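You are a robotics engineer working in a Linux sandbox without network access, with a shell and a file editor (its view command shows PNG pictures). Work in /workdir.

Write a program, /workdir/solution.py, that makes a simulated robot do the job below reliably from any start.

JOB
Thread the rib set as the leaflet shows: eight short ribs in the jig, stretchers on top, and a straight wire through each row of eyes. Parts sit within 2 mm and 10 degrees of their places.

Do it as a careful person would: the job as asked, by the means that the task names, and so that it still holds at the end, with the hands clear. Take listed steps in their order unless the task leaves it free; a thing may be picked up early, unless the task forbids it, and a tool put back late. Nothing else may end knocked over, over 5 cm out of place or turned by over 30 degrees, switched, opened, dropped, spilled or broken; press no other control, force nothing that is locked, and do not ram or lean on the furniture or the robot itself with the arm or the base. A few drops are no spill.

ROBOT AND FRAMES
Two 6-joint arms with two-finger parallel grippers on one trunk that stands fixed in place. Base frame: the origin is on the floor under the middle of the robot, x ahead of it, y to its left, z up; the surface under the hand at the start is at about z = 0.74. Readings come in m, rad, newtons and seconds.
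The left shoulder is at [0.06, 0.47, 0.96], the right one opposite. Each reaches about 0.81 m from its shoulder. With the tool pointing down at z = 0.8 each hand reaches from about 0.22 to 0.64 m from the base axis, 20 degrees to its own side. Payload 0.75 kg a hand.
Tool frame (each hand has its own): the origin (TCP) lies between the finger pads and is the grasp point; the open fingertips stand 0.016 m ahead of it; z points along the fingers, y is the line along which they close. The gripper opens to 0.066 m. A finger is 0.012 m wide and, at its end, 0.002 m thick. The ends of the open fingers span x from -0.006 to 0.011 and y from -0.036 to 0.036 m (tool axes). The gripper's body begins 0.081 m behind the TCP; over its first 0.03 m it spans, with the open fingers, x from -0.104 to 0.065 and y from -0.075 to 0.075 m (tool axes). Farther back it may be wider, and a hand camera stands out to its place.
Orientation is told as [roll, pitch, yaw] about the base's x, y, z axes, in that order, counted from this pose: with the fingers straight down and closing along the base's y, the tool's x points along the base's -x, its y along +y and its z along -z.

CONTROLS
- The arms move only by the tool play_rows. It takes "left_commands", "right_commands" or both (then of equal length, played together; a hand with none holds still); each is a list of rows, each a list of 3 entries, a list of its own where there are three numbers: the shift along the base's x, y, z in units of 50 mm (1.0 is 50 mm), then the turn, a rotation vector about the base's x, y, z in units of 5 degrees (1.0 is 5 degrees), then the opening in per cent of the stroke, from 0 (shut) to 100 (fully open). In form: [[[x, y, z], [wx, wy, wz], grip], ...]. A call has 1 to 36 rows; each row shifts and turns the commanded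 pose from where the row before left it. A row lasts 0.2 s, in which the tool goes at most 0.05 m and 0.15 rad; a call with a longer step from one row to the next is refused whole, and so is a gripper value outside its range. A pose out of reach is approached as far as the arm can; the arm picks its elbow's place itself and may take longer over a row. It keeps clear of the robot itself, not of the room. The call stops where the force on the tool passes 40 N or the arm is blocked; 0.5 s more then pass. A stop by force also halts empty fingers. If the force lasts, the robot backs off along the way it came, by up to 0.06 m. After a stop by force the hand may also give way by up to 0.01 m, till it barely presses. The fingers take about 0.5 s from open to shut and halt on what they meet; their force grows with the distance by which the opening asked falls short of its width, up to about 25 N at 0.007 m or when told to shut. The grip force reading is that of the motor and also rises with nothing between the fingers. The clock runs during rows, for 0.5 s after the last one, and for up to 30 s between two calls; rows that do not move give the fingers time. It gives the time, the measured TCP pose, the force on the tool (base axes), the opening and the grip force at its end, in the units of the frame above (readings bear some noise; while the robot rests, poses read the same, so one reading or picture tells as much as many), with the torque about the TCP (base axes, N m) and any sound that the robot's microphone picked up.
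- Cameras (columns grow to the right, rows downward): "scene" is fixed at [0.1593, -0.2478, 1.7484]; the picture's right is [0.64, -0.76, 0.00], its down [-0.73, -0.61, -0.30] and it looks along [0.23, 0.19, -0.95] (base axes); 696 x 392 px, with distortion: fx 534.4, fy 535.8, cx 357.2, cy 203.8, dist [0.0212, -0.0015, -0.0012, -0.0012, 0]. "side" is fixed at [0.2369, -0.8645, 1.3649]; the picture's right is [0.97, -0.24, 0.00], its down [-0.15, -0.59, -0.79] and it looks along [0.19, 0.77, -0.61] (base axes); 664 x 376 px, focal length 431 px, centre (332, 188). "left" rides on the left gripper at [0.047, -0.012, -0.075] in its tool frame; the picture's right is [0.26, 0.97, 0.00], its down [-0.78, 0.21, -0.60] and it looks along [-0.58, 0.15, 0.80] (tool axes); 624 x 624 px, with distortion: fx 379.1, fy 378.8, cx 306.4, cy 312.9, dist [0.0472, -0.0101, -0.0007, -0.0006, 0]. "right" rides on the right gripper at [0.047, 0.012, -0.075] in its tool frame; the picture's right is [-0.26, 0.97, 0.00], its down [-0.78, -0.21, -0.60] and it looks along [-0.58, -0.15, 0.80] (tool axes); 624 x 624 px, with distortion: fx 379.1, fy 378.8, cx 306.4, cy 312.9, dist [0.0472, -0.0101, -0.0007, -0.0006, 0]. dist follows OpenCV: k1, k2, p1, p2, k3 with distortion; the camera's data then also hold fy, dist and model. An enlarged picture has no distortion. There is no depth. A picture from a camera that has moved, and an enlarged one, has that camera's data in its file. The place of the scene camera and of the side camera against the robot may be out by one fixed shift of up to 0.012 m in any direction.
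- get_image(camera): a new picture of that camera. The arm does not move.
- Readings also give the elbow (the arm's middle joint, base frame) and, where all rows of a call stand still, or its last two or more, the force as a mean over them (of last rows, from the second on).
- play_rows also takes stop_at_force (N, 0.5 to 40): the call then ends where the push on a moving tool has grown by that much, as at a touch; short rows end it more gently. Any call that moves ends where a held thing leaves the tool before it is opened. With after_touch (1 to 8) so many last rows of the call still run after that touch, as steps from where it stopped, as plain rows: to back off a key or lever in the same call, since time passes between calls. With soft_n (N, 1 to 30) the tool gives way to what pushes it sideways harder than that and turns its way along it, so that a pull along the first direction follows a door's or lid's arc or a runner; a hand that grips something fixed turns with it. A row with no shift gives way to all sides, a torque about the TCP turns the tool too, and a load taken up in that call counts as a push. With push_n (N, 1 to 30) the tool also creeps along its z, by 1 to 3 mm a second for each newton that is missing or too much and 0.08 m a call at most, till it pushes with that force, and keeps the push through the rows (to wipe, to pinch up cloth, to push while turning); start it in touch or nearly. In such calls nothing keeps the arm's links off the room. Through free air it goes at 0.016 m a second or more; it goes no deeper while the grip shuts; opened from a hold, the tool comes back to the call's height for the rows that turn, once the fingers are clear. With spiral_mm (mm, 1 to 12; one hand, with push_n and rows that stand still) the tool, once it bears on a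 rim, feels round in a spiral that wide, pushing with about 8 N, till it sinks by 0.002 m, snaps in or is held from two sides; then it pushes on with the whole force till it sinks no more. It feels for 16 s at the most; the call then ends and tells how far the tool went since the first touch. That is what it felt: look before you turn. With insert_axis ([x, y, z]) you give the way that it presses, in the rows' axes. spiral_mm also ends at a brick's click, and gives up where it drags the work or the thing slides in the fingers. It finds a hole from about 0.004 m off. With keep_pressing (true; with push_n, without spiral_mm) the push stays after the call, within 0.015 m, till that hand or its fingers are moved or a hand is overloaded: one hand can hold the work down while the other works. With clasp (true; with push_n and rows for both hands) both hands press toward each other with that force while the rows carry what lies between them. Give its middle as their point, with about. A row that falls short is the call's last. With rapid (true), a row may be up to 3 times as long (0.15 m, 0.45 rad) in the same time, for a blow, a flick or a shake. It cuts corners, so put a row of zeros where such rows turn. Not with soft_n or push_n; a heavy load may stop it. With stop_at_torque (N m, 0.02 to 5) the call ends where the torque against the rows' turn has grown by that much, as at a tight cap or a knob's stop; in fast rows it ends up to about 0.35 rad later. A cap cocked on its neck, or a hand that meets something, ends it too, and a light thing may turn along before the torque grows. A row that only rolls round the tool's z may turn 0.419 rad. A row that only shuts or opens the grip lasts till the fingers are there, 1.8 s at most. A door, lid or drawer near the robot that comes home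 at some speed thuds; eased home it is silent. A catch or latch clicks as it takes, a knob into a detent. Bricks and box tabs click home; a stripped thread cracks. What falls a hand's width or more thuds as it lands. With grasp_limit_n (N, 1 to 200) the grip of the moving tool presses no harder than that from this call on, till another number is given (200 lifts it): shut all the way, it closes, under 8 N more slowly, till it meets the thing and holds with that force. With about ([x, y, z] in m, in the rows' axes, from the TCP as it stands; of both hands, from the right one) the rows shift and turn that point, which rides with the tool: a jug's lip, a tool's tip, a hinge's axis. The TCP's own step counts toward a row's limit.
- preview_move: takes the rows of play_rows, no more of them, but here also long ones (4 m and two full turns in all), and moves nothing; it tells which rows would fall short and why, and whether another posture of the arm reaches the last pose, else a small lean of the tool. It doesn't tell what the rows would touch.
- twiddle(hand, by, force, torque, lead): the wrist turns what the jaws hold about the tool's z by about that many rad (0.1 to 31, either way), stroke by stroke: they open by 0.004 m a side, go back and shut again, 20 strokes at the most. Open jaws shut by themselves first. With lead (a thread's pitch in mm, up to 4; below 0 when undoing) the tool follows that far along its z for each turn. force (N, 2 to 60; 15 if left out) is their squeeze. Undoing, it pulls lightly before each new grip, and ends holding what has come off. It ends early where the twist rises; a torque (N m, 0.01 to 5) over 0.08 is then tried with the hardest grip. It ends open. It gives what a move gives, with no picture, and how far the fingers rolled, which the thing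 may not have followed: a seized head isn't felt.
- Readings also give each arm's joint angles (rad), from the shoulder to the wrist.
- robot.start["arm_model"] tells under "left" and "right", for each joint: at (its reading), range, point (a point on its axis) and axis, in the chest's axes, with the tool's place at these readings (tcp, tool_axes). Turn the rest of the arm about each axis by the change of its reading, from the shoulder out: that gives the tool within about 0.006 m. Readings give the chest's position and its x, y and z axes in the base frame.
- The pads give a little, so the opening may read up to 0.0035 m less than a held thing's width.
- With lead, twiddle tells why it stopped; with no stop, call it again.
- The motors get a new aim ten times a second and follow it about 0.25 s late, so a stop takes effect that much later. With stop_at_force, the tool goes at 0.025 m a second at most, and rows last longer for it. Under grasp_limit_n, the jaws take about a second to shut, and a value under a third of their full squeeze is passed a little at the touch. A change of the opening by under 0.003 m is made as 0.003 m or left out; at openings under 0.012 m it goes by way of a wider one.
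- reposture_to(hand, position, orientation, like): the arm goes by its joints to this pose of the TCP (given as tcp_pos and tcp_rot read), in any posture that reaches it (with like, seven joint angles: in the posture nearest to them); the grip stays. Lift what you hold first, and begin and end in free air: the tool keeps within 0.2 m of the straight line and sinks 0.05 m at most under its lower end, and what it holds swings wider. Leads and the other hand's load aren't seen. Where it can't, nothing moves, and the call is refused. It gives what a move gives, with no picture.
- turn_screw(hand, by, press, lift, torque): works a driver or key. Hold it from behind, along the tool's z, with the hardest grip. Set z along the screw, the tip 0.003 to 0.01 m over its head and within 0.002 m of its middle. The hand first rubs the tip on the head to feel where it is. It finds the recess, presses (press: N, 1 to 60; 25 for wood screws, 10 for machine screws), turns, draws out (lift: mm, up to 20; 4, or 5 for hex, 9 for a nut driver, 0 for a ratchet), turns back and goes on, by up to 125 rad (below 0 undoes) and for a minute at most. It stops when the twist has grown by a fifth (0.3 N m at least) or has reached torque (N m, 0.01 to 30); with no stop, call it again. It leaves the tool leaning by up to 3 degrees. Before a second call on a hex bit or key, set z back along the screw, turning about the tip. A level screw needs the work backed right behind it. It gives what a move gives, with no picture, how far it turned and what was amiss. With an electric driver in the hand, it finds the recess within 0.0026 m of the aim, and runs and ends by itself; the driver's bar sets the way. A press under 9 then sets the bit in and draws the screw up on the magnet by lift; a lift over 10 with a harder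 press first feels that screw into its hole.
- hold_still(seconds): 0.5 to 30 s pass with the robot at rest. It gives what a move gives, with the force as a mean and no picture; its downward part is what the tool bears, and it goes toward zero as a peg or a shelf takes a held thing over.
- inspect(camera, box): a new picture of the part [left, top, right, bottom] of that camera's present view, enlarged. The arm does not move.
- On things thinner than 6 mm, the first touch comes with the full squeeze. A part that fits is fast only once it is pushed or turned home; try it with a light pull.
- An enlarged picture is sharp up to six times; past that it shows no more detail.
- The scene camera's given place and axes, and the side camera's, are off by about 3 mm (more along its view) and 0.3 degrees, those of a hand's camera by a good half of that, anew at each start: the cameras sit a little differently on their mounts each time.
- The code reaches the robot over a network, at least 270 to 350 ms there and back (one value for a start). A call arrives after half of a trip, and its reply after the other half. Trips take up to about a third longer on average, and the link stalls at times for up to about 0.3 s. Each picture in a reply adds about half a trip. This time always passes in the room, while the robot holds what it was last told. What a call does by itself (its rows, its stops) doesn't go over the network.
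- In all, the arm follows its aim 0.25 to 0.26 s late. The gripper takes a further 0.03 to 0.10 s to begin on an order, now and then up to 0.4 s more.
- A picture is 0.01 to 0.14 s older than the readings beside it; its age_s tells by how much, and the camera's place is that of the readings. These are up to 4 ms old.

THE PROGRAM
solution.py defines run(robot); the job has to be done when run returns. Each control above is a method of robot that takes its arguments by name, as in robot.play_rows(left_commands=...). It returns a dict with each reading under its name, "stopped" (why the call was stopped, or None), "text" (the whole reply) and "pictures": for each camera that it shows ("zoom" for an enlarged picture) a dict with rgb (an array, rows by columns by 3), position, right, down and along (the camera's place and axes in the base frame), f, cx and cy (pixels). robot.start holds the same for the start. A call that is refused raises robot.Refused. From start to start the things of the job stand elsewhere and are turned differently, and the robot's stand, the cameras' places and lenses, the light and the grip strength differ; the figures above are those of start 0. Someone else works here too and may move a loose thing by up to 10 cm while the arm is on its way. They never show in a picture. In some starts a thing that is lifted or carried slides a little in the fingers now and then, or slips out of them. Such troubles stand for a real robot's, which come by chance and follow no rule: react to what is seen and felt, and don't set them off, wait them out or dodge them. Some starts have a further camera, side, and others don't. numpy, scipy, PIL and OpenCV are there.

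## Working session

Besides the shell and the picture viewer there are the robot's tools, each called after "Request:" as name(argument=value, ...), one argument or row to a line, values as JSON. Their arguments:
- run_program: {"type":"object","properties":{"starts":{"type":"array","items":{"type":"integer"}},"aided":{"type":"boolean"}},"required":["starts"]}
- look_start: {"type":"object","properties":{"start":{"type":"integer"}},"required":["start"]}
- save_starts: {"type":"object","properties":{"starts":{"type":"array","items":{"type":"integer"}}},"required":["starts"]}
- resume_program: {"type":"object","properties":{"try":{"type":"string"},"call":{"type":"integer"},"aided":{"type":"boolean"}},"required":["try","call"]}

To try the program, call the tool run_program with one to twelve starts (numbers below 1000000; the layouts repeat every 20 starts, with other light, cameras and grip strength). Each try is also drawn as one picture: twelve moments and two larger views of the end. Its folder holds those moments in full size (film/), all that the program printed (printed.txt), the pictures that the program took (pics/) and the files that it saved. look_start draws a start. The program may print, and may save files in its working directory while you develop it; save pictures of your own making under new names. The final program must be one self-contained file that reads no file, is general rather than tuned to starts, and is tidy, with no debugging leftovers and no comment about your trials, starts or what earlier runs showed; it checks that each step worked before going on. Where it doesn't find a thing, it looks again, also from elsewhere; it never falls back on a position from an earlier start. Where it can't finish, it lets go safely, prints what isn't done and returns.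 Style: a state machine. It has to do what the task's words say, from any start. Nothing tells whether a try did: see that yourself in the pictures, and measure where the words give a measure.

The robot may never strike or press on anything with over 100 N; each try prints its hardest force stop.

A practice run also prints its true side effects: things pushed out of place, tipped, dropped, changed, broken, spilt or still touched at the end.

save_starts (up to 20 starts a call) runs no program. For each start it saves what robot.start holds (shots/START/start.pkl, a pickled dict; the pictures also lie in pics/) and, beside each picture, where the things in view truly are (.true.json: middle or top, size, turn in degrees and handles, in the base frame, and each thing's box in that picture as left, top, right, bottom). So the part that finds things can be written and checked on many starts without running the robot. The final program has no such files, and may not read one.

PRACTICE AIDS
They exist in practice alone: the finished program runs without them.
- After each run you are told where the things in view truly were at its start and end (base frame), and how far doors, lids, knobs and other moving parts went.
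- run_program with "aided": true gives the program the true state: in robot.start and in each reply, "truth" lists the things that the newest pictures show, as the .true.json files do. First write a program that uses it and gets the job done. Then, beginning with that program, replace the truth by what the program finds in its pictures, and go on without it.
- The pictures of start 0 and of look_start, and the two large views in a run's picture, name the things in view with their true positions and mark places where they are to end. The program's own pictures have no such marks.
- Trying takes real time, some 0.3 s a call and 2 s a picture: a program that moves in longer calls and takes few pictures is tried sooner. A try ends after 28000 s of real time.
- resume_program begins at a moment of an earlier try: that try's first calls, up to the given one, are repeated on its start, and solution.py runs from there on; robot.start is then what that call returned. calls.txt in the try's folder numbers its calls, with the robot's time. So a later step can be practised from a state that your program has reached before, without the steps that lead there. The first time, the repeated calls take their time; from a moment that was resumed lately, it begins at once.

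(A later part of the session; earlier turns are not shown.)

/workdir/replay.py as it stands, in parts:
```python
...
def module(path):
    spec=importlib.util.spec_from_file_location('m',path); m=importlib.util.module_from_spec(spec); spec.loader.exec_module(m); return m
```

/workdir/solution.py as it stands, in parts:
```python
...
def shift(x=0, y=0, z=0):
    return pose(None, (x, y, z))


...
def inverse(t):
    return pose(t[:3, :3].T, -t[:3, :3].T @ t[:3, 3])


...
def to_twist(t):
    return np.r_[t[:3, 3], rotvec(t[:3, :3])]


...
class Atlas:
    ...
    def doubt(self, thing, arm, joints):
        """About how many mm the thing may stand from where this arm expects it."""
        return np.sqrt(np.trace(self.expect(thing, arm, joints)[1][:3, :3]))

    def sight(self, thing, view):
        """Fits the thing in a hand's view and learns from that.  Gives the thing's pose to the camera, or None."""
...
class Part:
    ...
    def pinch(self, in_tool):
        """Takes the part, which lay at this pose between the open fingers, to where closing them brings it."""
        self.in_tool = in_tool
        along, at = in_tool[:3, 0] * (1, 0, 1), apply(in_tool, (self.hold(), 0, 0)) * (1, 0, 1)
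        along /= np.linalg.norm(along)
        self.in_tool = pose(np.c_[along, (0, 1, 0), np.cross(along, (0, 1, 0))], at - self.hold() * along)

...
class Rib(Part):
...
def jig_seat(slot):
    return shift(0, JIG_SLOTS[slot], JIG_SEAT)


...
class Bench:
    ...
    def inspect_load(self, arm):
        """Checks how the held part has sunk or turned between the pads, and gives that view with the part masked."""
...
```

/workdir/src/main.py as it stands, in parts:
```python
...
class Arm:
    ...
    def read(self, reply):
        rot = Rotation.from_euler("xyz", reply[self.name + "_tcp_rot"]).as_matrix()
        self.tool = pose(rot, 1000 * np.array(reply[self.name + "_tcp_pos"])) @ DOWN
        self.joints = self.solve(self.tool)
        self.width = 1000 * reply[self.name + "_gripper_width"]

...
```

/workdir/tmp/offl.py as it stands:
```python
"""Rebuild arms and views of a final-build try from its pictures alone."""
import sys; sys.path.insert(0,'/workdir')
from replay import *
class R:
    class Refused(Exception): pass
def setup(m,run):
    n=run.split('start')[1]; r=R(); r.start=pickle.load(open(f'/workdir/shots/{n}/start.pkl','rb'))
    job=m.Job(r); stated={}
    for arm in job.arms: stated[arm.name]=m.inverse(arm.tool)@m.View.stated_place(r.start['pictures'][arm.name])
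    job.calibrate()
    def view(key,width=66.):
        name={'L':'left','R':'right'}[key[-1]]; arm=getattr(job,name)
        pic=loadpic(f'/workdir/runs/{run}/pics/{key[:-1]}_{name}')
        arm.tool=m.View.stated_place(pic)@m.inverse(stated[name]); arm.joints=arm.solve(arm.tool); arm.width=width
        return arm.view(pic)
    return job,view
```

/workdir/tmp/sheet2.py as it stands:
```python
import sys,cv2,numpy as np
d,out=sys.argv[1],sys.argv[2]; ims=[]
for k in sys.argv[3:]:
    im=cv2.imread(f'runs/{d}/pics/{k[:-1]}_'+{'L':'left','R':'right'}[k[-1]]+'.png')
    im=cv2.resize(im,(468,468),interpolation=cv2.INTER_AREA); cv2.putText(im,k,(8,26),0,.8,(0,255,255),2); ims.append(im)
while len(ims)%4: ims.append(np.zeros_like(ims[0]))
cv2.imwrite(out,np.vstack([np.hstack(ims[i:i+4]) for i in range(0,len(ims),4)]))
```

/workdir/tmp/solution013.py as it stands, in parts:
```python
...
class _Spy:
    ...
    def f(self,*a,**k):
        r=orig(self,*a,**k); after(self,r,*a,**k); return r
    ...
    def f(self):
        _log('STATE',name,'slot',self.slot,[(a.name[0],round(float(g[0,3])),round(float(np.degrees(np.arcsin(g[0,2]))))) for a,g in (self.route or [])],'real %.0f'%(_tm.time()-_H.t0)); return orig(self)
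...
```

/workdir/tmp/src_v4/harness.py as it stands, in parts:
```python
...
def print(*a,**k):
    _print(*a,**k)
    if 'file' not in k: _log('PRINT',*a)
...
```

```bash
cd /workdir; cat src/p6_job.py
```

```text
# ---------------------------------------------------------------------------------------------------------- the job

class Job(Bench):
    """The state machine.  Each state is a method that does one step, checks it and returns the next state."""

    MOST_SETBACKS = 8       # in a row, with no new part in its place

    def __init__(self, robot):
        super().__init__(robot)
        self.ribs, self.filled, self.threaded = [], [False] * 8, [False] * 2
        self.part = self.slot = self.route = self.row = self.berth = self.lean = self.roll = self.pushes = None
        self.faults = (Trouble, robot.Refused, np.linalg.LinAlgError)
        self.inserted = self.fed = False        # whether the wire in work is in its comb, and went in as it should

    def run(self):
        state, most_done = self.calibrate, 0
        while state:
            try:
                state = state()
            except self.faults as trouble:
                print(f"Setback: {trouble}.")
                self.setbacks += 1
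                state = self.recover if self.setbacks <= self.MOST_SETBACKS else self.finish
            if sum(self.filled + self.threaded) > most_done:
                most_done, self.setbacks = sum(self.filled + self.threaded), 0

    def calibrate(self):
        """Finds how the hand cameras sit, and roughly where the things stand."""
        pictures = self.robot.start["pictures"]
        views = [View(picture) for name, picture in pictures.items() if name not in ("left", "right")]
        for arm in self.arms:
            picture = pictures[arm.name]
            if arm.calibrate(arm.view(picture)):
                views.append(arm.view(picture))
        colours = ColourMap(views)
        for thing in (self.jig, self.rack, self.wire_rack):
            thing.place_by(colours)
        return self.survey

    def survey(self):
        """Looks where the ribs lie."""
        for arm, yaw in itertools.product(self.arms, (0, 50, -50)):
            if not arm.calibrated:
                self.park(arm.mate)
                arm.travel(shift(400, 250 * arm.side, 950) @ turn("z", yaw + 8 * self.whim()) @ DOWN, STROKE)
                arm.calibrate(arm.view())
        if not all(arm.calibrated for arm in self.arms):
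            raise Trouble("a hand camera does not show the fingers")
        in_jig, before = self.ribs_in(self.jig, map(jig_seat, range(8)), self.arms), self.filled
        self.filled = [rib is not None and rib.seated(slot) for slot, rib in enumerate(in_jig)]
        if np.greater(before, self.filled).any():
            raise Trouble("a rib seems to have left its slot")
        ready = all(self.filled) or any(self.threaded)
        if self.inserted:
            return self.check_wire if ready and self.fed and self.part.mishaps < 3 else self.draw_wire
        if ready:
            return self.finish if all(self.threaded) else self.take_wire
        in_rack = self.ribs_in(self.rack, [shift(0, y, RACK_SEAT) for y in RACK_SLOTS], [self.left])
        self.ribs = [rib for rib, done in zip(in_jig + in_rack, self.filled + [False] * 8) if rib and not done]
        if len(self.ribs) < self.filled.count(False):
            raise Trouble("a rib is missing")
        return self.choose

    def recover(self):
        """Takes empty hands clear, looks afresh, and goes on from where the job stands."""
        for arm in self.free_arms():
            if arm.tool[2, 3] < TABLE + 140:
                arm.grip(max(arm.opening, 14) if arm.width > Rib.least_width else 0)
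                arm.move(arm.tool @ shift(z=-40), pace=14)
        if self.right.load and self.inserted:
            return self.withdraw_wire
        if self.setbacks > 1:
            for thing in (self.jig, self.rack, self.wire_rack):
                thing.disturb(10)
        for arm in self.arms:
            if arm.load:
                arm.load.mishaps += 1
                self.overview(self.jig, [arm.mate])
                if arm.load.mishaps < 3:
                    return self.carry_on()
                self.put_back(arm)
        return self.survey

    def finish(self):
        """Leaves both hands empty and clear, and tells what is not done."""
        for arm in sorted(self.arms, key=lambda arm: arm.load is not None):
            lay_back = self.withdraw_wire if self.inserted else functools.partial(self.put_back, arm)
            for way_out in (lay_back, arm.set_down):
                with contextlib.suppress(*self.faults):
                    if arm.load:
                        way_out()
            with contextlib.suppress(*self.faults):
                self.park(arm)
        for slot in np.flatnonzero(np.logical_not(self.filled)):
            print(f"Not done: the rib for slot {slot + 1} from the left.")
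        for row in np.flatnonzero(np.logical_not(self.threaded)):
            print(f"Not done: the wire through the {('top', 'stretcher')[row]} eyes.")

    def carry_on(self):
        """The state that takes a held part onward."""
        if isinstance(self.part, Wire):
            return self.feed_wire
        return self.pass_rib if len(self.route) > 1 else self.lay_rib

    # -------------------------------------------------------------------------------------------------------- ribs

    def routes(self, rib, slot):
        """The ways to bring a rib to a slot, each as its cost and the arms with their grips in turn."""
        firsts = [Rib.grip(70, lean) for lean in (0, -15, 10, -25)]
        for arm in self.arms:
            giving = [self.ease_of_taking(arm.mate, rib, first) for first in firsts]
            for lean in range(-20, 36, 5):
                grip = Rib.laying_grip(lean)
                laying = self.ease(arm, self.jig, jig_seat(slot) @ grip)
                options = [(self.ease_of_taking(arm, rib, grip), abs(lean - 5) / 400, [])]
                options += [(ease, 0.45 + abs(lean - 25) / 200 + rank / 100, [(arm.mate, first)])
                            for rank, (ease, first) in enumerate(zip(giving, firsts))
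                            if apply(first, GRIPPER_BODY)[:, 0].min() > apply(grip, GRIPPER_BODY)[:, 0].max() + 10]
                for taking, cost, before in options:
                    least = min(taking, laying)
                    if least > 0.02:
                        yield cost - 3 * least + 8 * max(0.12 - least, 0) + 0.06 * self.whim(), before + [(arm, grip)]

    def choose(self):
        """Shares the ribs out among the empty slots and takes up the leftmost; a rib that is in the way goes first."""
        slots = [slot for slot in range(8) if not self.filled[slot]]
        astray = [rib for rib in self.ribs if rib.thing is self.jig]
        ribs, slots = (astray, slots[:1]) if astray else (self.ribs, slots)
        best = [[min(self.routes(rib, slot), key=lambda route: route[0], default=(100, None)) for rib in ribs]
                for slot in slots]
        chosen = linear_sum_assignment([[cost for cost, _ in row] for row in best])[1][0]
        self.slot, self.part, self.route = slots[0], ribs[chosen], best[0][chosen][1]
        if self.route is None:
            raise Trouble("no arm can bring a rib to the next slot")
        return self.take_rib

    def take_rib(self):
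        (arm, grip), (layer, laying) = self.route[0], self.route[-1]
        self.make_sure(layer, self.jig, jig_seat(self.slot) @ laying)
        self.take(arm, self.part, grip)
        self.ribs.remove(self.part)
        arm.move(shift(z=14) @ arm.tool, pace=8)
        return self.carry_on()

    def pass_rib(self):
        """Hands the rib over above the table, for a slot or a turn that one arm alone can't reach."""
        (giver, _), (taker, grip) = self.route
        meeting = shift(380 + 15 * self.whim(), 0, TABLE + 95) @ turn("z", 90 * giver.side)
        self.park(taker)
        giver.travel(self.atlas.goal(self.jig, giver, inverse(self.jig.rest) @ meeting @ inverse(self.part.in_tool)))
        giving, sights, above = self.atlas.hand(self.jig, giver), [], grip @ shift(z=-50)
        rib = Rib(self.jig, giving @ self.part.in_tool)
        aside = max((turn("x", roll) @ above for roll in (-28, 28)),
                    key=lambda relative: self.ease(taker, self.jig, rib.place @ relative))
        for relative in (aside, above):
            view = self.look_from(taker, self.jig, rib.place @ relative)
            view.hidden.append((RIB_MASK, self.expected(self.jig, view) @ rib.place))
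            self.atlas.sight(self.jig, view)
            frame = self.expected(self.jig, view)
            view.hidden[-1] = (hand_mask(round(giver.width)), frame @ giving)
            sights.append((view, frame))
        self.aim_at(rib, sights, spread(2, (0.06, 0.003, 0.008)) + carry(shift(70), spread(0, (0, 0.03, 0))))
        self.close_on(taker, rib, grip)
        self.part, self.route, rib.place, giver.load = rib, self.route[1:], jig_seat(self.slot), None
        giver.grip(20)
        giver.move(giver.tool @ shift(z=-40))
        return self.lay_rib

    def lay_rib(self):
        """Lowers the rib into its slot, and lets go once the picture shows it down."""
        arm, rib, seat = self.route[0][0], self.part, jig_seat(self.slot)
        self.visit(arm, self.jig, shift(z=28) @ seat @ inverse(rib.in_tool))
        self.locate(self.jig, self.inspect_load(arm))
        for _ in range(3):
            self.lower(arm, self.jig, seat @ inverse(rib.in_tool))
            self.locate(self.jig, self.inspect_load(arm))
            if Rib(self.jig, self.atlas.hand(self.jig, arm) @ rib.in_tool).seated(self.slot, within=(2.5, 2.2, 4.5)):
                break
        arm.let_go()
        return self.check_rib

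    def check_rib(self):
        rib, = self.ribs_in(self.jig, [jig_seat(self.slot)], [self.route[0][0]])
        self.filled[self.slot] = rib is not None and rib.seated(self.slot)
        if not self.filled[self.slot]:
            raise Trouble("the rib is not seated")
        return self.survey if all(self.filled) else self.choose

    # ------------------------------------------------------------------------------------------------------- wires

    def plan_wire(self, wires):
        """Picks the wire, the hand's lean and its roll for feeding that the right arm finds easiest."""
        arm, options = self.right, []
        for lean, roll in itertools.product(range(-25, 11, 5), range(-35, 36, 5)):
            grip = Wire.grip(Wire.HOLD, lean)
            ease = self.ease(arm, self.jig, *[feeding(self.row, Wire.HOLD, roll, depth, 3, dip) @ grip
                                              for depth, dip in ((0, 0), (12, 16), (Wire.FED, 35))])
            for wire, first in itertools.product(wires, (0, -15, 15)):
                rolled = Wire(wire.thing, wire.place @ turn("x", first))
                least = min(ease, self.ease_of_taking(arm, rolled, grip))
                cost = (abs(lean + 15) + abs(first) + 2 * abs(roll)) / 500 + 0.01 * self.whim()
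                options.append((least - cost + 3 * min(least - 0.1, 0), rolled, lean, roll))
        _, self.part, self.lean, self.roll = max(options, key=lambda option: option[0])

    def take_wire(self):
        self.row, arm, wires = self.threaded.index(False), self.right, []
        self.make_sure(arm, self.jig, wire_seat(self.row) @ Wire.grip(WIRE_END, 0))
        sights = self.overviews(self.wire_rack, [arm])
        for wire in filter(None, (Wire.find(self.wire_rack, shift(0, y, WIRE_SEAT), sights) for y in WIRE_SLOTS)):
            wires += [wire, Wire(self.wire_rack, wire.place @ turn("z", 180))]
        if not wires:
            raise Trouble("a wire is missing")
        self.plan_wire(wires)
        self.berth = self.part.place
        self.take(arm, self.part, Wire.grip(Wire.HOLD, self.lean))
        return self.lift_wire

    def lift_wire(self):
        """Lifts the wire out and over the middle of its holder, to see that this stays behind."""
        arm, rack, down = self.right, self.wire_rack, self.right.tool
        lifted, aside = shift(z=14) @ down, -self.berth[1, 3]
        arm.move(lifted, pace=8)
        arm.move(shift(*aside * rack.rest[:3, 1]) @ lifted, pace=10)
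        view = arm.view()
        stayed, followed = (Fit(rack.shape, [(view, self.expected(rack, view))], guess, spread((1, 1.5, 3), 0.01)).share
                            for guess in (np.eye(4), shift(0, aside, 6)))
        if followed < stayed + 0.2:
            return self.feed_wire
        arm.move(lifted, down, pace=8, free=False)
        arm.let_go()
        raise Trouble("the holder comes along with the wire")

    def feeding(self, depth, rise=3.0, dip=0.0, aside=0.0):
        return feeding(self.row, self.part.hold(), self.roll, depth, rise, dip, aside)

    def slide(self, depth, place, pace):
        """Moves the held wire to a pose in which its tip is this deep in the comb, and tells whether it ran freely."""
        arm, goal = self.right, self.holding(self.right, place)
        arm.move(goal, pace=pace)
        self.part.place = wire_seat(self.row) @ shift(WIRE_END + COMB_END - depth)
        return arm.miss(goal)[0] < 5

    def feed_wire(self):
        """Works the tip down into the groove and slides it along the floor till the wire's middle is over the comb."""
        arm, wire, side = self.right, self.part, 1 if self.roll >= 0 else -1
        self.visit(arm, self.jig, self.feeding(Wire.FED - 5, 24, -24) @ inverse(wire.in_tool))
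        self.locate(self.jig, self.inspect_load(arm))
        over = self.feeding(7, 11, -9, 2 * side)
        arm.move(self.holding(arm, self.feeding(7, 24, -24)), self.holding(arm, over), pace=20)
        self.inspect_load(arm)
        arm.settle(self.holding(arm, over))
        self.inserted, self.fed, wire.thing, wire.place = True, False, self.jig, over
        for depth, dip, sway in Wire.ENTRY + [(depth, 3.5, -0.7) for depth in np.linspace(30, Wire.FED, 5)]:
            pressed, lying = self.feeding(depth, 3, dip, side * sway), self.feeding(depth, 3, 0, side * sway)
            wire.in_tool = wire.in_tool @ inverse(pressed) @ lying
            if not self.slide(depth, lying, 4):
                raise Trouble("the wire catches")
        return self.release_wire

    def release_wire(self):
        self.jig.disturb(0.5)
        self.fed, self.pushes, self.part.mishaps = True, 0, 0
        self.right.let_go()
        return self.check_wire

    def draw_wire(self):
        """Takes hold again, well clear of the comb, of a wire that has to come out; far in, it takes two pulls."""
        arm = self.right
        self.park(arm.mate)
        with contextlib.suppress(Trouble):
            self.watch_wire(arm)
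        hold = np.clip(COMB_END + 42 - self.overhang(), -50, WIRE_END - 4)
        self.take(arm, self.part, turn("x", self.roll) @ Wire.grip(hold, self.lean) @ shift(z=1.5))
        if hold < 58:
            return self.withdraw_wire
        self.pull(Wire.FED - 5)
        arm.let_go()
        self.watch_wire(arm)
        if self.overhang() < COMB_END - 15:
            raise Trouble("the wire has not come out")
        return self.draw_wire

    def withdraw_wire(self):
        """Pulls the held wire out of the comb and lays it back, for a fresh grip."""
        arm, wire, in_comb = self.right, self.part, self.part.place
        self.pull(-10)
        arm.move(arm.tool @ shift(z=-20), pace=8)
        try:
            self.inspect_load(arm)
        except Trouble:
            arm.load, wire.place = None, in_comb
            raise
        self.inserted, wire.thing, wire.place, wire.mishaps = False, self.wire_rack, self.berth, 3
        self.put_back(arm)
        return self.survey

    def pull(self, last):
        """Pulls the held wire back till its tip is at this depth.  One that binds is let go, if it will stay."""
        first, self.fed, self.right.squeeze = WIRE_END + COMB_END - self.overhang(), False, Wire.PULLING_SQUEEZE
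        for depth in np.linspace(first, last, int(abs(first - last) // 18) + 2)[1:]:
            if not self.slide(depth, self.feeding(depth, 4 - depth / 60), 6):
                self.jig.disturb(3)
                if depth > 50:
                    self.right.let_go()
                raise Trouble("the wire binds")

    def overhang(self):
        """How far the wire lies to the right of its place."""
        return (inverse(wire_seat(self.row)) @ self.part.place)[0, 3]

    def watch_wire(self, arm):
        """Fits the wire's end on an arm's side of the comb in two views, and checks that it lies in the groove."""
        wire, seat, sights = self.part, wire_seat(self.row), []
        (x, top), end = COMBS[self.row], WIRE_END + max(-arm.side * self.overhang(), 0)
        targets = [(x, arm.side * y, top - 5) for y in np.linspace(30, end + 20, 8)]
        for tilts in ((-28,), (12, 4, -4)):
            spots = [(x + np.sign(x) * 150 * np.tan(np.radians(tilt)), arm.side * (end / 2 + back), top + 150)
                     for tilt in tilts for back in (25, 70)]
            view = self.look_from(arm, self.jig, self.vantage([arm], self.jig, spots, targets)[1])
            sights.append((view, self.locate(self.jig, view)))
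        guess, mouth = seat @ shift(self.overhang()), shift(-arm.side * COMB_END - self.overhang())
        fits = [Fit(None, sights, guess, carry(mouth, doubt), [(COMB_MASK, np.eye(4))], Ridges)
                for doubt in (spread(0.4, 0.004), spread((1, 1.5, 3), (0.01, 0.03, 0.012)))]
        fit = max(fits, key=lambda fit: fit.share)
        if fit.count < 8 or fit.share < 0.45:
            raise Trouble("the wire is not where it was")
        wire.place = fit.pose
        if not wire.fit_along(sights):
            raise Trouble("the wire's end is not to be seen")
        stations = np.outer((COMB_END + arm.side * self.overhang(), WIRE_END), (-arm.side, 0, 0))
        if np.abs(apply(inverse(seat) @ wire.place, stations)[:, 1:]).max() > 2.1:
            wire.mishaps += 2
            raise Trouble("the wire has left its groove")

    def check_wire(self):
        """Looks at the wire's outer end, and at both ends once it is near its place."""
        overhangs = []
        for arm in self.arms if self.overhang() < 5 else [self.right]:
            self.park(arm.mate)
            self.watch_wire(arm)
            overhangs.append(self.overhang())
        self.part.place = wire_seat(self.row) @ shift(np.mean(overhangs))
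        if abs(self.overhang()) > (1.2 if self.pushes < 4 else 1.7):
            return self.push_wire
        self.threaded[self.row], self.inserted = True, False
        return self.survey

    def push_wire(self):
        """Pushes the wire to its place with the back of a finger, while the other hand watches it come out."""
        wire, seat = self.part, wire_seat(self.row)
        arm = self.right if self.overhang() > 0 else self.left
        way, out = -arm.side, abs(self.overhang())
        self.pushes += 1
        if self.pushes % 5 == 0:
            raise Trouble("the wire will not stay in the middle")
        line_up = seat @ turn("z", 90 - 90 * way)
        pusher = max((Wire.pusher(lean, side) for lean in (0, -10, 10, -20, 20, -30, 30, -35, 35) for side in (1, -1)),
                     key=lambda pusher: self.ease(arm, self.jig, line_up @ pusher, line_up @ shift(out + 12) @ pusher))

        def behind(mm, rise):
            return self.atlas.goal(self.jig, arm, line_up @ shift(mm, 0, rise) @ pusher)

        self.visit(arm, self.jig, line_up @ shift(out + 12, 0, 20) @ pusher, 0)
        arm.move(behind(out + 12, -1), behind(out + 7, -1), pace=8)
        arm.settle(behind(out + 7, -1))
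        for at in np.linspace(out, 4, int(out // 18) + 2)[1:] if out > 5 else [out + 1]:
            arm.move(behind(at, 1 - 2 * at / max(out, 5)), pace=5)
            wire.place = seat @ shift(way * min(at, out))
            if arm.miss(behind(at, 0))[0] > 6:
                wire.mishaps += 1
                raise Trouble("the wire catches")
        self.watch_wire(arm.mate)
        for _ in range(5):
            if way * self.overhang() < 0.8:
                break
            at = (inverse(line_up) @ self.atlas.hand(self.jig, arm) @ inverse(pusher))[0, 3]
            at -= 0.85 * way * self.overhang()
            arm.move(behind(at, 1), pace=2)
            view = arm.mate.view()
            if not wire.fit_along([(view, self.locate(self.jig, view))]):
                raise Trouble("the wire's end is not to be seen")
        arm.move(behind(at + 10, 3), pace=8)
        return self.check_wire


def run(robot):
    Job(robot).run()
```

```bash
cd /workdir; cat src/p4_parts.py | sed -n 1,200p
```

```text
# -------------------------------------------------------------------------------------------------------- the parts

class Part:
    """A rib or a wire.  It lies at `place` in the frame of `thing`, or a hand holds it at `in_tool`."""

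    KNOWN = spread((1, 0.5, 0.5), (0.06, 0.003, 0.003))      # the doubt of a place that has been seen before

    def __init__(self, thing, place):
        self.thing, self.place, self.in_tool, self.mishaps = thing, place, None, 0

    @classmethod
    def grip(cls, x, lean):
        """The tool's pose on a part, with the camera toward the part's -x and the wrist leaning that way."""
        return shift(x) @ turn("y", -lean) @ DOWN @ shift(-PAD_MIDDLE, 0, cls.depth - FINGER_END)

    def ends(self):
        return apply(self.in_tool, [(-self.half_length, 0, 0), (self.half_length, 0, 0)])

    def hold(self):
        """Where along the part the pads hold it."""
        return apply(inverse(self.in_tool), (PAD_MIDDLE, 0, FINGER_END - self.depth))[0]

    def pinch(self, in_tool):
        """Takes the part, which lay at this pose between the open fingers, to where closing them brings it."""
        self.in_tool = in_tool
        along, at = in_tool[:3, 0] * (1, 0, 1), apply(in_tool, (self.hold(), 0, 0)) * (1, 0, 1)
        along /= np.linalg.norm(along)
        self.in_tool = pose(np.c_[along, (0, 1, 0), np.cross(along, (0, 1, 0))], at - self.hold() * along)

    def fit(self, sights, doubt=KNOWN):
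        """Corrects the part's axis from views paired with its thing's pose.  Gives how well they match, or zero."""
        fit = Fit(self.shape, sights, self.place, doubt, [(self.thing.bare, np.eye(4))], self.marks)
        change, seen = inverse(self.place) @ fit.pose, fit.count > 15 and fit.share > 0.4
        if seen:
            self.place = self.place @ from_twist(np.r_[change[:3, 3], np.cross((1, 0, 0), change[:3, 0])])
        return fit.share if seen else 0

    def fit_along(self, sights):
        """Corrects the place along the part, and tells whether the views show enough for that."""
        offsets = [self.offset(view, frame @ self.place, [(self.thing.cover, frame)]) for view, frame in sights]
        offsets = [offset for offset in offsets if offset is not None]
        if offsets and abs(np.mean(offsets)) > self.coarseness:
            self.place = self.place @ shift(np.mean(offsets))
        return bool(offsets)


class Rib(Part):
    name, shape, mask, marks, offset = "rib", RIB, RIB_MASK, Edges, staticmethod(joint_gap)
    half_length, depth, least_width, squeeze, most_skew = -RIB_TIP, 6.0, 0.6, FULL_SQUEEZE, 0.012
    coarseness, play = 1.8, spread((1, 0.3, 2), (0.04, 0.02, 0.01))     # along it in a picture, and between the pads

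    @classmethod
    def laying_grip(cls, lean):
        """Takes rod and stretcher together, which keeps the rib upright and its near end in the camera's view."""
        return cls.grip(-70 + 0.25 * lean, lean)

    @classmethod
    def find(cls, thing, seat, sights):
        """The rib that slanting views show at or near a seat, the way round that matches them best, or None."""
        options = []
        for way in (0, 180):
            rib = cls(thing, seat @ turn("z", way))
            match = rib.fit(sights, spread((1, 1.2, 2), (0.06, 0.015, 0.008)))
            (dark, wide), (far_dark, far_wide) = rib.bands(sights)
            if match and min(dark, far_dark) > 0.15 and wide > far_wide - 1:
                options.append((match + 0.05 * (wide - far_wide), rib))     # the stretcher widens the near half
        _, rib = max(options, key=lambda option: option[0], default=(0, None))
        if rib:
            rib.fit_along(sights)
        return rib

    def bands(self, sights):
        """The darkness and width of the near and the far half, over the views that show both, weighted by contrast."""
        bands = [[dark_band(view, frame @ self.place, half * np.arange(10, 108, 3), [(self.thing.cover, frame)])
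                  for half in (-1, 1)] for view, frame in sights]
        bands = np.array([both for both in bands if np.isfinite(both).all()] or [np.zeros((2, 2))])
        return np.average(bands, axis=0, weights=bands[:, :, 0].min(1) + 1e-6)

    def seated(self, slot, within=(3.5, 1.6, 2.0)):
        stations = np.array([(-100, 0, 0), (120, 0, 0)])
        misses = apply(inverse(jig_seat(slot)) @ self.place, stations) - stations
        return bool(np.all(np.abs(misses) < within))


class Wire(Part):
    """A wire goes in with its -x end ahead."""

    name, shape, mask, marks = "wire", None, WIRE_MASK, Ridges
    half_length, depth, least_width, squeeze = WIRE_END, 4.0, -1.0, 3
    most_skew = 0.005   # pads that stand askew twist the wire in its holder, where it can wedge
    coarseness, play = 0.0, spread((1, 0.15, 0.2), (0.002, 0.04, 0.001))
    HOLD = 18.0         # behind the middle, so that the wire's weight is over the comb when the fingers let go
    FED = WIRE_END + HOLD - 11      # the tip's depth in the comb when the fingers have come up to it
    PULLING_SQUEEZE = 10            # firmer than for feeding, in which the wire has to pivot between the pads
    ENTRY = [(7, 2, 3), (9, 10, -3), (13, 5, -0.7)]     # depth, dip and sway, which work the tip to the groove's floor

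    @staticmethod
    def offset(view, place, others):
        for way in sorted((1, -1), key=lambda way: np.linalg.norm(apply(place, (way * WIRE_END, 0, 0)))):
            past = wire_end(view, place, way, others)
            if past is not None:
                return way * past
        return None

    @classmethod
    def find(cls, thing, seat, sights):
        """The wire that the views show at or near a seat, or None.  One with both ends in glare counts as centred."""
        wire = cls(thing, seat)
        match = wire.fit(sights, spread((1, 1.5, 0.8), (0.01, 0.004, 0.012)))
        return wire if match and (wire.fit_along(sights) or match > 0.75) else None

    @staticmethod
    def pusher(lean, side, depth=11.0):
        """The pose at which the outer face of a shut finger stands upright against the wire's +x end."""
        face = FINGER_THICKNESS + depth * np.tan(np.radians(FINGER_SLOPE))
        return (shift(WIRE_END) @ turn("x", lean) @ turn("y", FINGER_SLOPE) @ turn("z", 90 * side) @ DOWN
                @ shift(-PAD_MIDDLE, -face * side, depth - FINGER_END))


def jig_seat(slot):
    return shift(0, JIG_SLOTS[slot], JIG_SEAT)


def wire_seat(row):
    x, top = COMBS[row]
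    return shift(x, 0, top - GROOVE_DEPTH + WIRE_RADIUS) @ turn("z", -90)


def feeding(row, hold, roll, depth, rise, dip=0.0, aside=0.0):
    """The pose of a wire that is held at `hold`, with its tip `depth` into a comb and the hold `rise` over the groove.

    The tip lies on the groove's floor, or is turned `dip` under it about the pads, between which the wire can pivot.
    """
    length = WIRE_END + hold
    return (wire_seat(row) @ shift(length + COMB_END - depth, aside, rise) @ pose(spin(1, -rise / length))
            @ turn("x", roll) @ pose(spin(1, -dip / length)) @ shift(-hold))
```

```bash
cd /workdir; python3 tmp/sheet2.py 050_start766549 tmp/s1.png 215R 221R 228R 235R 238R 225L; cat src/p3_arm.py | grep -n "class Atlas" ; sed -n '/^class Thing/,$p' src/p3_arm.py
```

```text
313:class Atlas:
class Thing:
    """The jig or a holder.  `rough` is its pose by a search of the table, and `rest` its pose by all sightings since.

    `stay` counts the places at which a search has found it.
    """

    def __init__(self, name, shape, tint, half_size, cover=None):
        self.name, self.shape, self.tint, self.half_size = name, shape, tint, half_size
        self.bare = Shape([(corners, stuff) for corners, _, stuff in shape.solids if stuff != MASK])
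        self.cover = cover or self.bare
        self.rough, self.rest, self.stay, self.wander = None, None, 0, 0.0

    def place_by(self, colours):
        """Takes a new rough pose from a colour map, and tells whether that shows one."""
        score, rough = colours.find(self.tint, *self.half_size)
        if score > 0.4:
            self.rough, self.rest, self.stay, self.wander = rough, rough, self.stay + 1, 100.0
        return score > 0.4

    def disturb(self, mm):
        """Allows for its having slid about this far."""
        self.wander += mm ** 2


class Sighting:
    """A thing as an arm sees it in one posture, and how the arm's unknown errors would shift it."""

    FIXED = np.r_[[0.015] * 3, [0.025] * 3, [1.0] * 3, [0.005] * 3, [1.5] * 3, [0.004] * 3]
    SMOOTH = np.r_[0.001, 0.002, 0.002, 0.003, 0.003, 0.003, [0.3] * 3, [0.001] * 3]
    SCALE = np.array([0.7, 0.4, 0.4, 0.7, 0.6, 1.2])
    SLIDE, SEAT, TABLE_HEIGHT = spread((1, 1, 0), (0, 0, 0.004)), spread(0.3, 0.001), spread((0, 0, 3), 0)

    def __init__(self, thing, arm, joints):
        tool, jacobian = arm.chain(joints)
        back = inverse(thing.rough)
        moving = np.c_[adjoint(back @ shift(*tool[:3, 3])) @ jacobian, adjoint(back @ tool)]
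        self.fixed = np.c_[moving, adjoint(back @ shift(*arm.shoulder))] * self.FIXED
        self.smooth, self.posture = moving * self.SMOOTH, joints / self.SCALE
        self.arm, self.thing, self.stay, self.wander = arm, thing, thing.stay, thing.wander

    def standing(self, other):
        """The covariance with another sighting that comes from where the things truly stand."""
        same = other.thing is self.thing and other.stay == self.stay
        return self.TABLE_HEIGHT + same * (self.SEAT + self.SLIDE * min(self.wander, other.wander))

    def shared(self, other):
        """The whole covariance with another sighting."""
        cov = self.standing(other)
        if other.arm is self.arm:
            alike = np.exp(-0.5 * np.sum((self.posture - other.posture) ** 2))
            cov += self.fixed @ other.fixed.T + alike * self.smooth @ other.smooth.T
        return cov


class Atlas:
    """A Gaussian process over all sightings: it tells where a thing stands by an arm's readings, in any posture."""

    SURE = 6.0          # the doubt up to which a hand may go close

    def __init__(self):
        self.sightings, self.cov, self.values = [], np.zeros((0, 0)), np.zeros(0)

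    def links(self, sighting):
        return np.hstack([np.zeros((6, 0))] + [sighting.shared(other) for other in self.sightings])

    def expect(self, thing, arm, joints):
        """The thing's pose by this arm's readings, and its covariance in the thing's own frame."""
        sighting = Sighting(thing, arm, joints)
        links, cov = self.links(sighting), sighting.shared(sighting)
        gain = cho_solve(self.factor, links.T).T if self.sightings else links
        return thing.rough @ from_twist(gain @ self.values), cov - gain @ links.T

    def add(self, thing, arm, joints, place, cov):
        sighting = Sighting(thing, arm, joints)
        links = self.links(sighting)
        self.cov = np.block([[self.cov, links.T], [links, sighting.shared(sighting) + cov]])
        self.values = np.r_[self.values, to_twist(inverse(thing.rough) @ place)]
        self.factor = cho_factor(self.cov)
        self.sightings.append(sighting)
        standing = np.hstack([sighting.standing(other) for other in self.sightings])
        thing.rest = thing.rough @ from_twist(standing @ cho_solve(self.factor, self.values))

    def goal(self, thing, arm, relative):
        """The reading at which the arm's tool truly has this pose in the thing's frame."""
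        joints = arm.solve(thing.rest @ relative)
        for _ in range(2):
            goal = self.expect(thing, arm, joints)[0] @ relative
            joints = arm.solve(goal)
        return goal

    def hand(self, thing, arm):
        """The tool's true pose in the thing's frame."""
        return inverse(self.expect(thing, arm, arm.joints)[0]) @ arm.tool

    def doubt(self, thing, arm, joints):
        """About how many mm the thing may stand from where this arm expects it."""
        return np.sqrt(np.trace(self.expect(thing, arm, joints)[1][:3, :3]))

    def sight(self, thing, view):
        """Fits the thing in a hand's view and learns from that.  Gives the thing's pose to the camera, or None."""
        place, cov = self.expect(thing, view.arm, view.joints)
        frame, near_hand = inverse(view.place) @ place, inverse(place) @ view.arm.chain(view.joints)[0]
        unsure, fits = self.doubt(thing, view.arm, view.joints) > self.SURE, []
        for slide in (0, 4, 8, 12) if unsure else (0, 4):
            doubt = 1.5 * cov + carry(near_hand, spread(0.4, 0.002)) + Sighting.SLIDE * slide ** 2
            fits.append(Fit(thing.shape, [(view, frame)], np.eye(4), doubt, seed=slide))
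            if fits[-1].share > 0.65 + 0.1 * unsure and fits[-1].weakest > 0.45:
                break
        fit = max(fits, key=lambda fit: fit.share)
        moved = np.linalg.norm((fit.pose @ near_hand - near_hand)[:3, 3])
        limits = [(80, 0.62, 0.37)] if unsure else [(25, 0.55, 0.3)]
        if not unsure and moved < 4:        # less will do for a fit that bears out what was expected
            limits = [(25, 0.55, 0), (150, 0.45, 0.3)]
        if not any(np.greater_equal((fit.count, fit.share, fit.weakest), least).all() for least in limits):
            return None
        noise = np.linalg.inv(fit.info + np.linalg.inv(spread(50, 0.2))) + carry(near_hand, spread(0.12, 0.0008))
        step = to_twist(fit.pose)
        if step @ np.linalg.solve(cov + noise, step) > 30:
            thing.disturb(np.hypot(moved, step[5] / 0.004))
        self.add(thing, view.arm, view.joints, place @ fit.pose, noise)
        return frame @ fit.pose
```

View /workdir/tmp/s1.png

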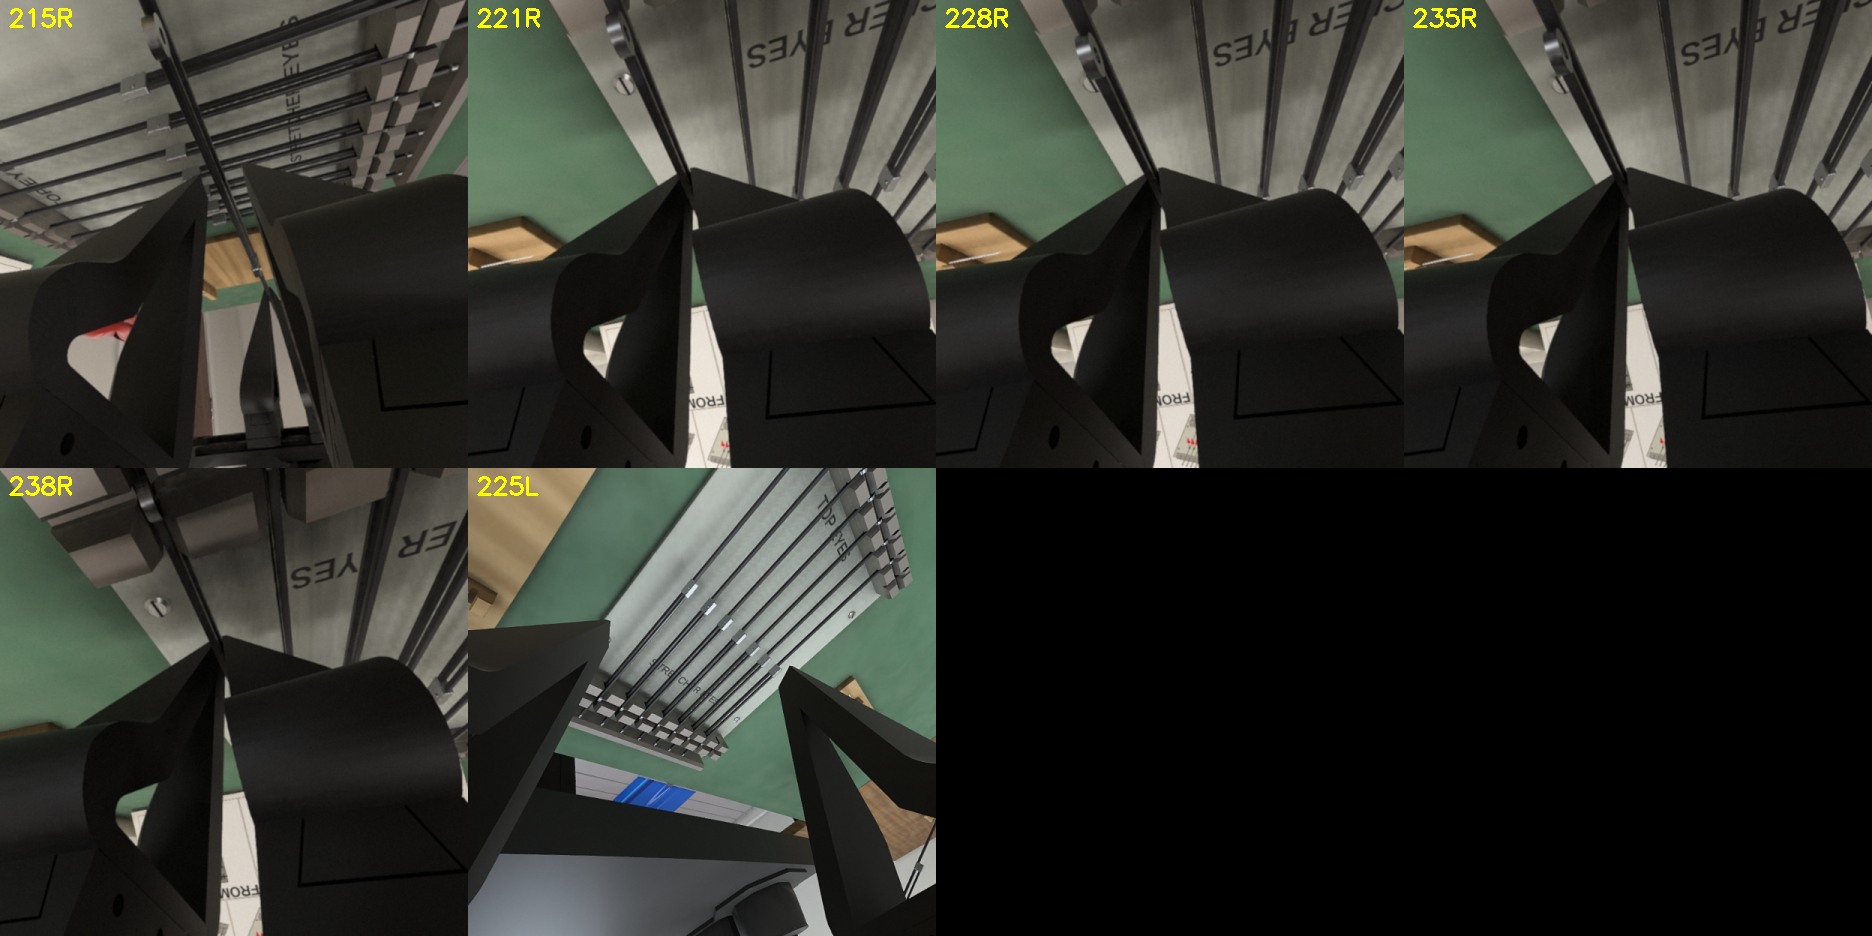

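```bash
cd /workdir; cat replay.py | head -60; sed -n '/^class Fit/,/^def /p' src/p2_vision.py; ls shots | tr '\n' ' '
```

```text
"""Offline replay of a recorded try with that try's own solution.py; returns module and events."""
import sys,os,glob,pickle,json,importlib.util,cv2,numpy as np
def loadpic(path):
    d=json.load(open(path+'.json')); d['rgb']=cv2.imread(path+'.png')[:,:,::-1].copy(); return d
class End(BaseException): pass
class Fake:
    class Refused(Exception): pass
    def __init__(s,run):
        s.dir=f'/workdir/runs/{run}'; s.start,s.calls=pickle.load(open(s.dir+'/calls.pkl','rb')); s.n=0
        files=sorted(f[:-4] for f in glob.glob(s.dir+'/pics/*.png'))
        files.sort(key=lambda f:int(os.path.basename(f).split('_')[0]))
        s.start=dict(s.start,pictures={f.split('_')[-1]:loadpic(f) for f in files if os.path.basename(f).startswith('000_')})
        s.files=[f for f in files if not os.path.basename(f).startswith('000_')]
        s.picof={}; k=0
        for n,(fn,_,rep) in enumerate(s.calls,1):
            if rep.get('pictures'): s.picof[n]=s.files[k] if k<len(s.files) else None; k+=1
    def __getattr__(s,name):
        def call(**k):
            if s.n>=len(s.calls): raise End()
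            fn,kk,rep=s.calls[s.n]; s.n+=1
            if fn!=name: print('diverged at',s.n,fn,name); raise End()
            if rep.get('pictures'): rep=dict(rep,pictures={c:loadpic(s.picof[s.n]) for c in rep['pictures']})
            return rep
        return call
def module(path):
    spec=importlib.util.spec_from_file_location('m',path); m=importlib.util.module_from_spec(spec); spec.loader.exec_module(m); return m
class Fit:
    """Fits a shape to one or more views, from a guess of its pose with a covariance in the shape's own frame.

    `sights` pairs each view with the pose of the guess's frame to its camera.  `share` is the part of the expected
    edges that was found, and `weakest` that part among the edges that fix the worst-supported direction.
    """

    TRUST = 1.5     # in one edge point, per square pixel

    def __init__(self, shape, sights, guess, cov, others=(), kind=Edges, seed=0):
        self.shape, self.sights, self.others, self.kind = shape, sights, others, kind
        self.pose, self.info, self.count, self.share, self.weakest = guess, np.zeros((6, 6)), 0, 0.0, 0.0
        rng, prior = np.random.default_rng(seed), np.linalg.inv(cov)
        for scale in (1, 0.3):
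            marks, root = self.marks(), np.linalg.cholesky(cov) * scale
            if not marks:
                return
            motion = self.motion(marks) @ root
            reach = int(min(70, 3.2 * np.percentile(np.linalg.norm(motion, axis=1), 85)))
            if reach > 3:
                strength = np.concatenate([part.strength(reach + 2) for part, _ in marks])
                self.pose = self.pose @ from_twist(root @ search(strength, motion, reach + 2, rng))
        for reach in (5, 3):
            marks = self.marks()
            if not marks:
                return
            offsets, trust = candidates(np.concatenate([part.strength(reach) for part, _ in marks]), reach)
            for width in np.maximum(np.array([0.6, 0.45, 0.33, 0.25, 0.2]) * reach, 1):
                miss = offsets - self.moved(marks)[:, None]
                weight = trust / (1 + (miss / width) ** 2) ** 2
                miss, weight = miss[np.arange(len(miss)), weight.argmax(1)], weight.max(1)
                motion = self.motion(marks)
                self.info = self.TRUST * motion.T @ (motion * weight[:, None])
                pull = self.TRUST * motion.T @ (weight * miss) - prior @ to_twist(inverse(guess) @ self.pose)
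                self.pose = self.pose @ from_twist(np.linalg.solve(self.info + prior, pull))
        self.count, self.share = len(weight), weight.mean()
        self.weakest = eigh(self.info + prior, self.TRUST * motion.T @ motion + prior, eigvals_only=True)[0]

    def marks(self):
        marks = [(self.kind(view, self.shape, frame @ self.pose, [(s, frame @ t) for s, t in self.others]), frame)
                 for view, frame in self.sights]
        return [(part, frame) for part, frame in marks if len(part) > 3]

    def motion(self, marks):
        return np.concatenate([part.view.motion(apply(frame @ self.pose, part.points), part.normals)
                               @ adjoint(frame @ self.pose) for part, frame in marks])

    def moved(self, marks):
        return np.concatenate([((part.view.project(apply(frame @ self.pose, part.points)) - part.pixels)
                                * part.normals).sum(1) for part, frame in marks])


class ColourMap:
    """The table from above, as several views show it: how much each cell looks like table, wood or bare metal."""

    CELL, CORNER, SIZE = 4.0, np.array([130.0, -680.0]), (160, 330)
    TINTS = {"table": (0.0, 0.0), "wood": (0.62, -0.2), "metal": (0.33, 0.24)}      # red and blue, against the table

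    def __init__(self, views):
        cells = self.CORNER + self.CELL * np.stack(np.indices(self.SIZE), -1)
        ground = np.dstack([cells, np.full(self.SIZE, TABLE + 7)])
        self.votes = {name: np.zeros(self.SIZE, np.float32) for name in self.TINTS}
        total = np.full(self.SIZE, 0.3, np.float32)
        for view in views:
            points = apply(inverse(view.place), ground)
            colour = np.log(sample(cv2.blur(view.rgb, (3, 3)), view.project(points)) + 4.0)
            tint, light = colour[..., [0, 2]] - colour[..., [1]], colour[..., 1]
            seen = view.shows(points).reshape(self.SIZE)
            green = seen & (tint[..., 0] < -0.18) & (tint[..., 1] < -0.08) & (light > 3.8)
            if green.sum() < 200:
                continue
            tint, light = tint - np.median(tint[green], 0), light - np.median(light[green])
            away = np.stack([np.linalg.norm(tint - centre, axis=-1) for centre in self.TINTS.values()])
            seen &= (away.min(0) < 0.25) & (light > np.where(away.argmin(0) == 2, -0.1, -0.6))
            for k, name in enumerate(self.TINTS):
                self.votes[name] += seen & (away.argmin(0) == k)
            total += seen
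        for name in self.TINTS:
            self.votes[name] /= total

    @staticmethod
    def mean(votes, patch):
        """The mean of the votes under a patch, with its middle on each cell in turn."""
        return cv2.filter2D(votes, -1, np.float32(patch / patch.sum()), borderType=cv2.BORDER_REPLICATE)

    def find(self, tint, half_length, half_width):
        """The best place for a board of this tint and size with table around it, and its score up to 1."""
        radius = int((np.hypot(half_length, half_width) + 30) / self.CELL)
        grid = self.CELL * (np.stack(np.indices((2 * radius + 1,) * 2), -1) - radius)
        inner = 2 * self.votes[tint] - sum(self.votes.values())
        outer = self.votes["table"] - self.votes[tint]
        best = (-1, None)
        for angle in np.arange(-90, 90, 2.5):
            x, y = np.moveaxis(grid @ turn("z", angle)[:2, :2], -1, 0)
            beyond = np.maximum(np.abs(x) - half_length, np.abs(y) - half_width)
            sides = [self.mean(outer, (beyond > 2) & (beyond < 26) & side) for side in (y > 0, y < 0)]
            score = (self.mean(inner, beyond < -2) + np.minimum(*sides)) / 2
            if score.max() > best[0]:
                middle = self.CORNER + self.CELL * np.array(np.unravel_index(score.argmax(), self.SIZE))
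                best = (float(score.max()), shift(*middle, TABLE) @ turn("z", angle))
        return best
0 1 10 103312 11 114413 12 125514 13 136615 14 147716 15 15603 158817 16 169918 17 171019 18 182120 19 193232 2 201 204346 215458 226501 237602 248703 259804 261905 272007 27804 283108 294209 3 305310 316411 327526 33305 338640 4 421821 4302 48906 498528 5 52007 542932 575235 6 69108 7 70409 77154 8 81110 9 92211 
```

Request:
save_starts(
  starts=[766549,630741,685277],
)

```text
shots/766549: start.pkl, pics/000_scene.true.json, pics/000_right.true.json, pics/000_left.true.json, pics/000_side.true.json
shots/630741: start.pkl, pics/000_scene.true.json, pics/000_right.true.json, pics/000_left.true.json, pics/000_side.true.json
shots/685277: start.pkl, pics/000_scene.true.json, pics/000_right.true.json, pics/000_left.true.json, pics/000_side.true.json
```

```bash
cd /workdir/tmp; cat > jn1.py <<'EOF'
from offl import *
m=module('/workdir/solution.py')
fits=[]
class Spy(m.Fit):
    def __init__(s,*a,**k): super().__init__(*a,**k); fits.append(s)
m.Fit=Spy
def go(run,far,close):
    job,view=setup(m,run)
    for k in far: job.atlas.sight(job.jig,view(k))
    for k in close:
        v=view(k,2.5); arm=v.arm
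        hand=job.atlas.hand(job.jig,arm)
        # rib over slot 7
        best=None
        for z in (28,0):
            if best is None or abs(hand[2,3]-z-m.JIG_SEAT)<best[0]: best=(abs(hand[2,3]-z-m.JIG_SEAT),z)
        place=m.shift(z=best[1])@m.jig_seat(7)
        rib=m.Rib(job.jig,place); arm.load=rib; rib.pinch(m.inverse(hand)@place)
        fits.clear()
        try: v=job.inspect_load(arm)
        except m.Trouble as t: print(t)
        f0=fits[0]; fits.clear()
        lean=np.degrees(np.arctan2(hand[0,2],-hand[2,2]))
        d=job.atlas.doubt(job.jig,arm,arm.joints)
        ok=job.atlas.sight(job.jig,v) is not None
        print(run,k,'lean %.0f'%lean,'doubt %.1f'%d,'rib',f0.count,round(f0.share,2),ok,[(f.count,round(f.share,2),round(f.weakest,2),m.to_twist(f.pose)[:3].round(1).tolist()) for f in fits])
        arm.load=None
go('050_start766549',['005L','010R','043R','071R','192L','195R'],['221R','228R','235R','238R'])
go('049_start630741',['005L','010R','043R','071R','191L','195R'],['220R','227R','231R'])
EOF
python3 jn1.py
```

```text
Traceback (most recent call last):
  File "/workdir/tmp/jn1.py", line 28, in <module>
    go('050_start766549',['005L','010R','043R','071R','192L','195R'],['221R','228R','235R','238R'])
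    ~~^^^^^^^^^^^^^^^^^^^^^^^^^^^^^^^^^^^^^^^^^^^^^^^^^^^^^^^^^^^^^^^^^^^^^^^^^^^^^^^^^^^^^^^^^^^^^
  File "/workdir/tmp/jn1.py", line 20, in go
    try: v=job.inspect_load(arm)
           ~~~~~~~~~~~~~~~~^^^^^
  File "/workdir/solution.py", line 1220, in inspect_load
    part, view, camera, hold = arm.load, arm.view(), inverse(arm.mount), shift(arm.load.hold())
                                         ~~~~~~~~^^
  File "/workdir/solution.py", line 781, in view
    picture = picture or self.robot.get_image(camera=self.name)["pictures"][self.name]
                         ^^^^^^^^^^^^^^^^^^^^
AttributeError: 'R' object has no attribute 'get_image'
```

```bash
cd /workdir/tmp; python3 - <<'EOF'
s=open('jn1.py').read()
s=s.replace("        try: v=job.inspect_load(arm)\n        except m.Trouble as t: print(t)\n","        arm.view=lambda v=v: v\n        try: v=job.inspect_load(arm)\n        except m.Trouble as t: print(t)\n        del arm.view\n")
open('jn1.py','w').write(s)
EOF
python3 jn1.py
```

```text
050_start766549 221R lean 25 doubt 5.2 rib 56 0.81 True [(54, np.float64(0.77), np.float64(0.17), [-0.6, -0.9, 0.2]), (95, np.float64(0.32), np.float64(0.02), [7.1, -1.1, -0.5])]
050_start766549 228R lean 25 doubt 1.3 rib 56 0.69 True [(51, np.float64(0.84), np.float64(0.35), [-0.0, -0.0, 0.2]), (51, np.float64(0.84), np.float64(0.34), [-0.0, -0.1, 0.2])]
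050_start766549 235R lean 25 doubt 1.1 rib 55 0.71 True [(51, np.float64(0.85), np.float64(0.55), [-0.0, 0.1, 0.3])]
the rib does not show between the fingers
050_start766549 238R lean 25 doubt 1.1 rib 29 0.23 True [(269, np.float64(0.76), np.float64(0.63), [0.0, 0.3, -0.2])]
049_start630741 220R lean 24 doubt 4.9 rib 52 0.86 False [(85, np.float64(0.42), np.float64(0.04), [2.5, -0.7, -0.8]), (85, np.float64(0.44), np.float64(0.07), [1.1, 0.9, 2.9])]
049_start630741 227R lean 24 doubt 4.9 rib 54 0.84 True [(47, np.float64(0.84), np.float64(0.32), [-4.1, -1.2, -0.6]), (50, np.float64(0.9), np.float64(0.44), [-4.1, -1.1, -1.7])]
the rib does not show between the fingers
049_start630741 231R lean 24 doubt 1.8 rib 31 0.25 True [(254, np.float64(0.79), np.float64(0.72), [-0.0, 0.6, 0.4])]
```

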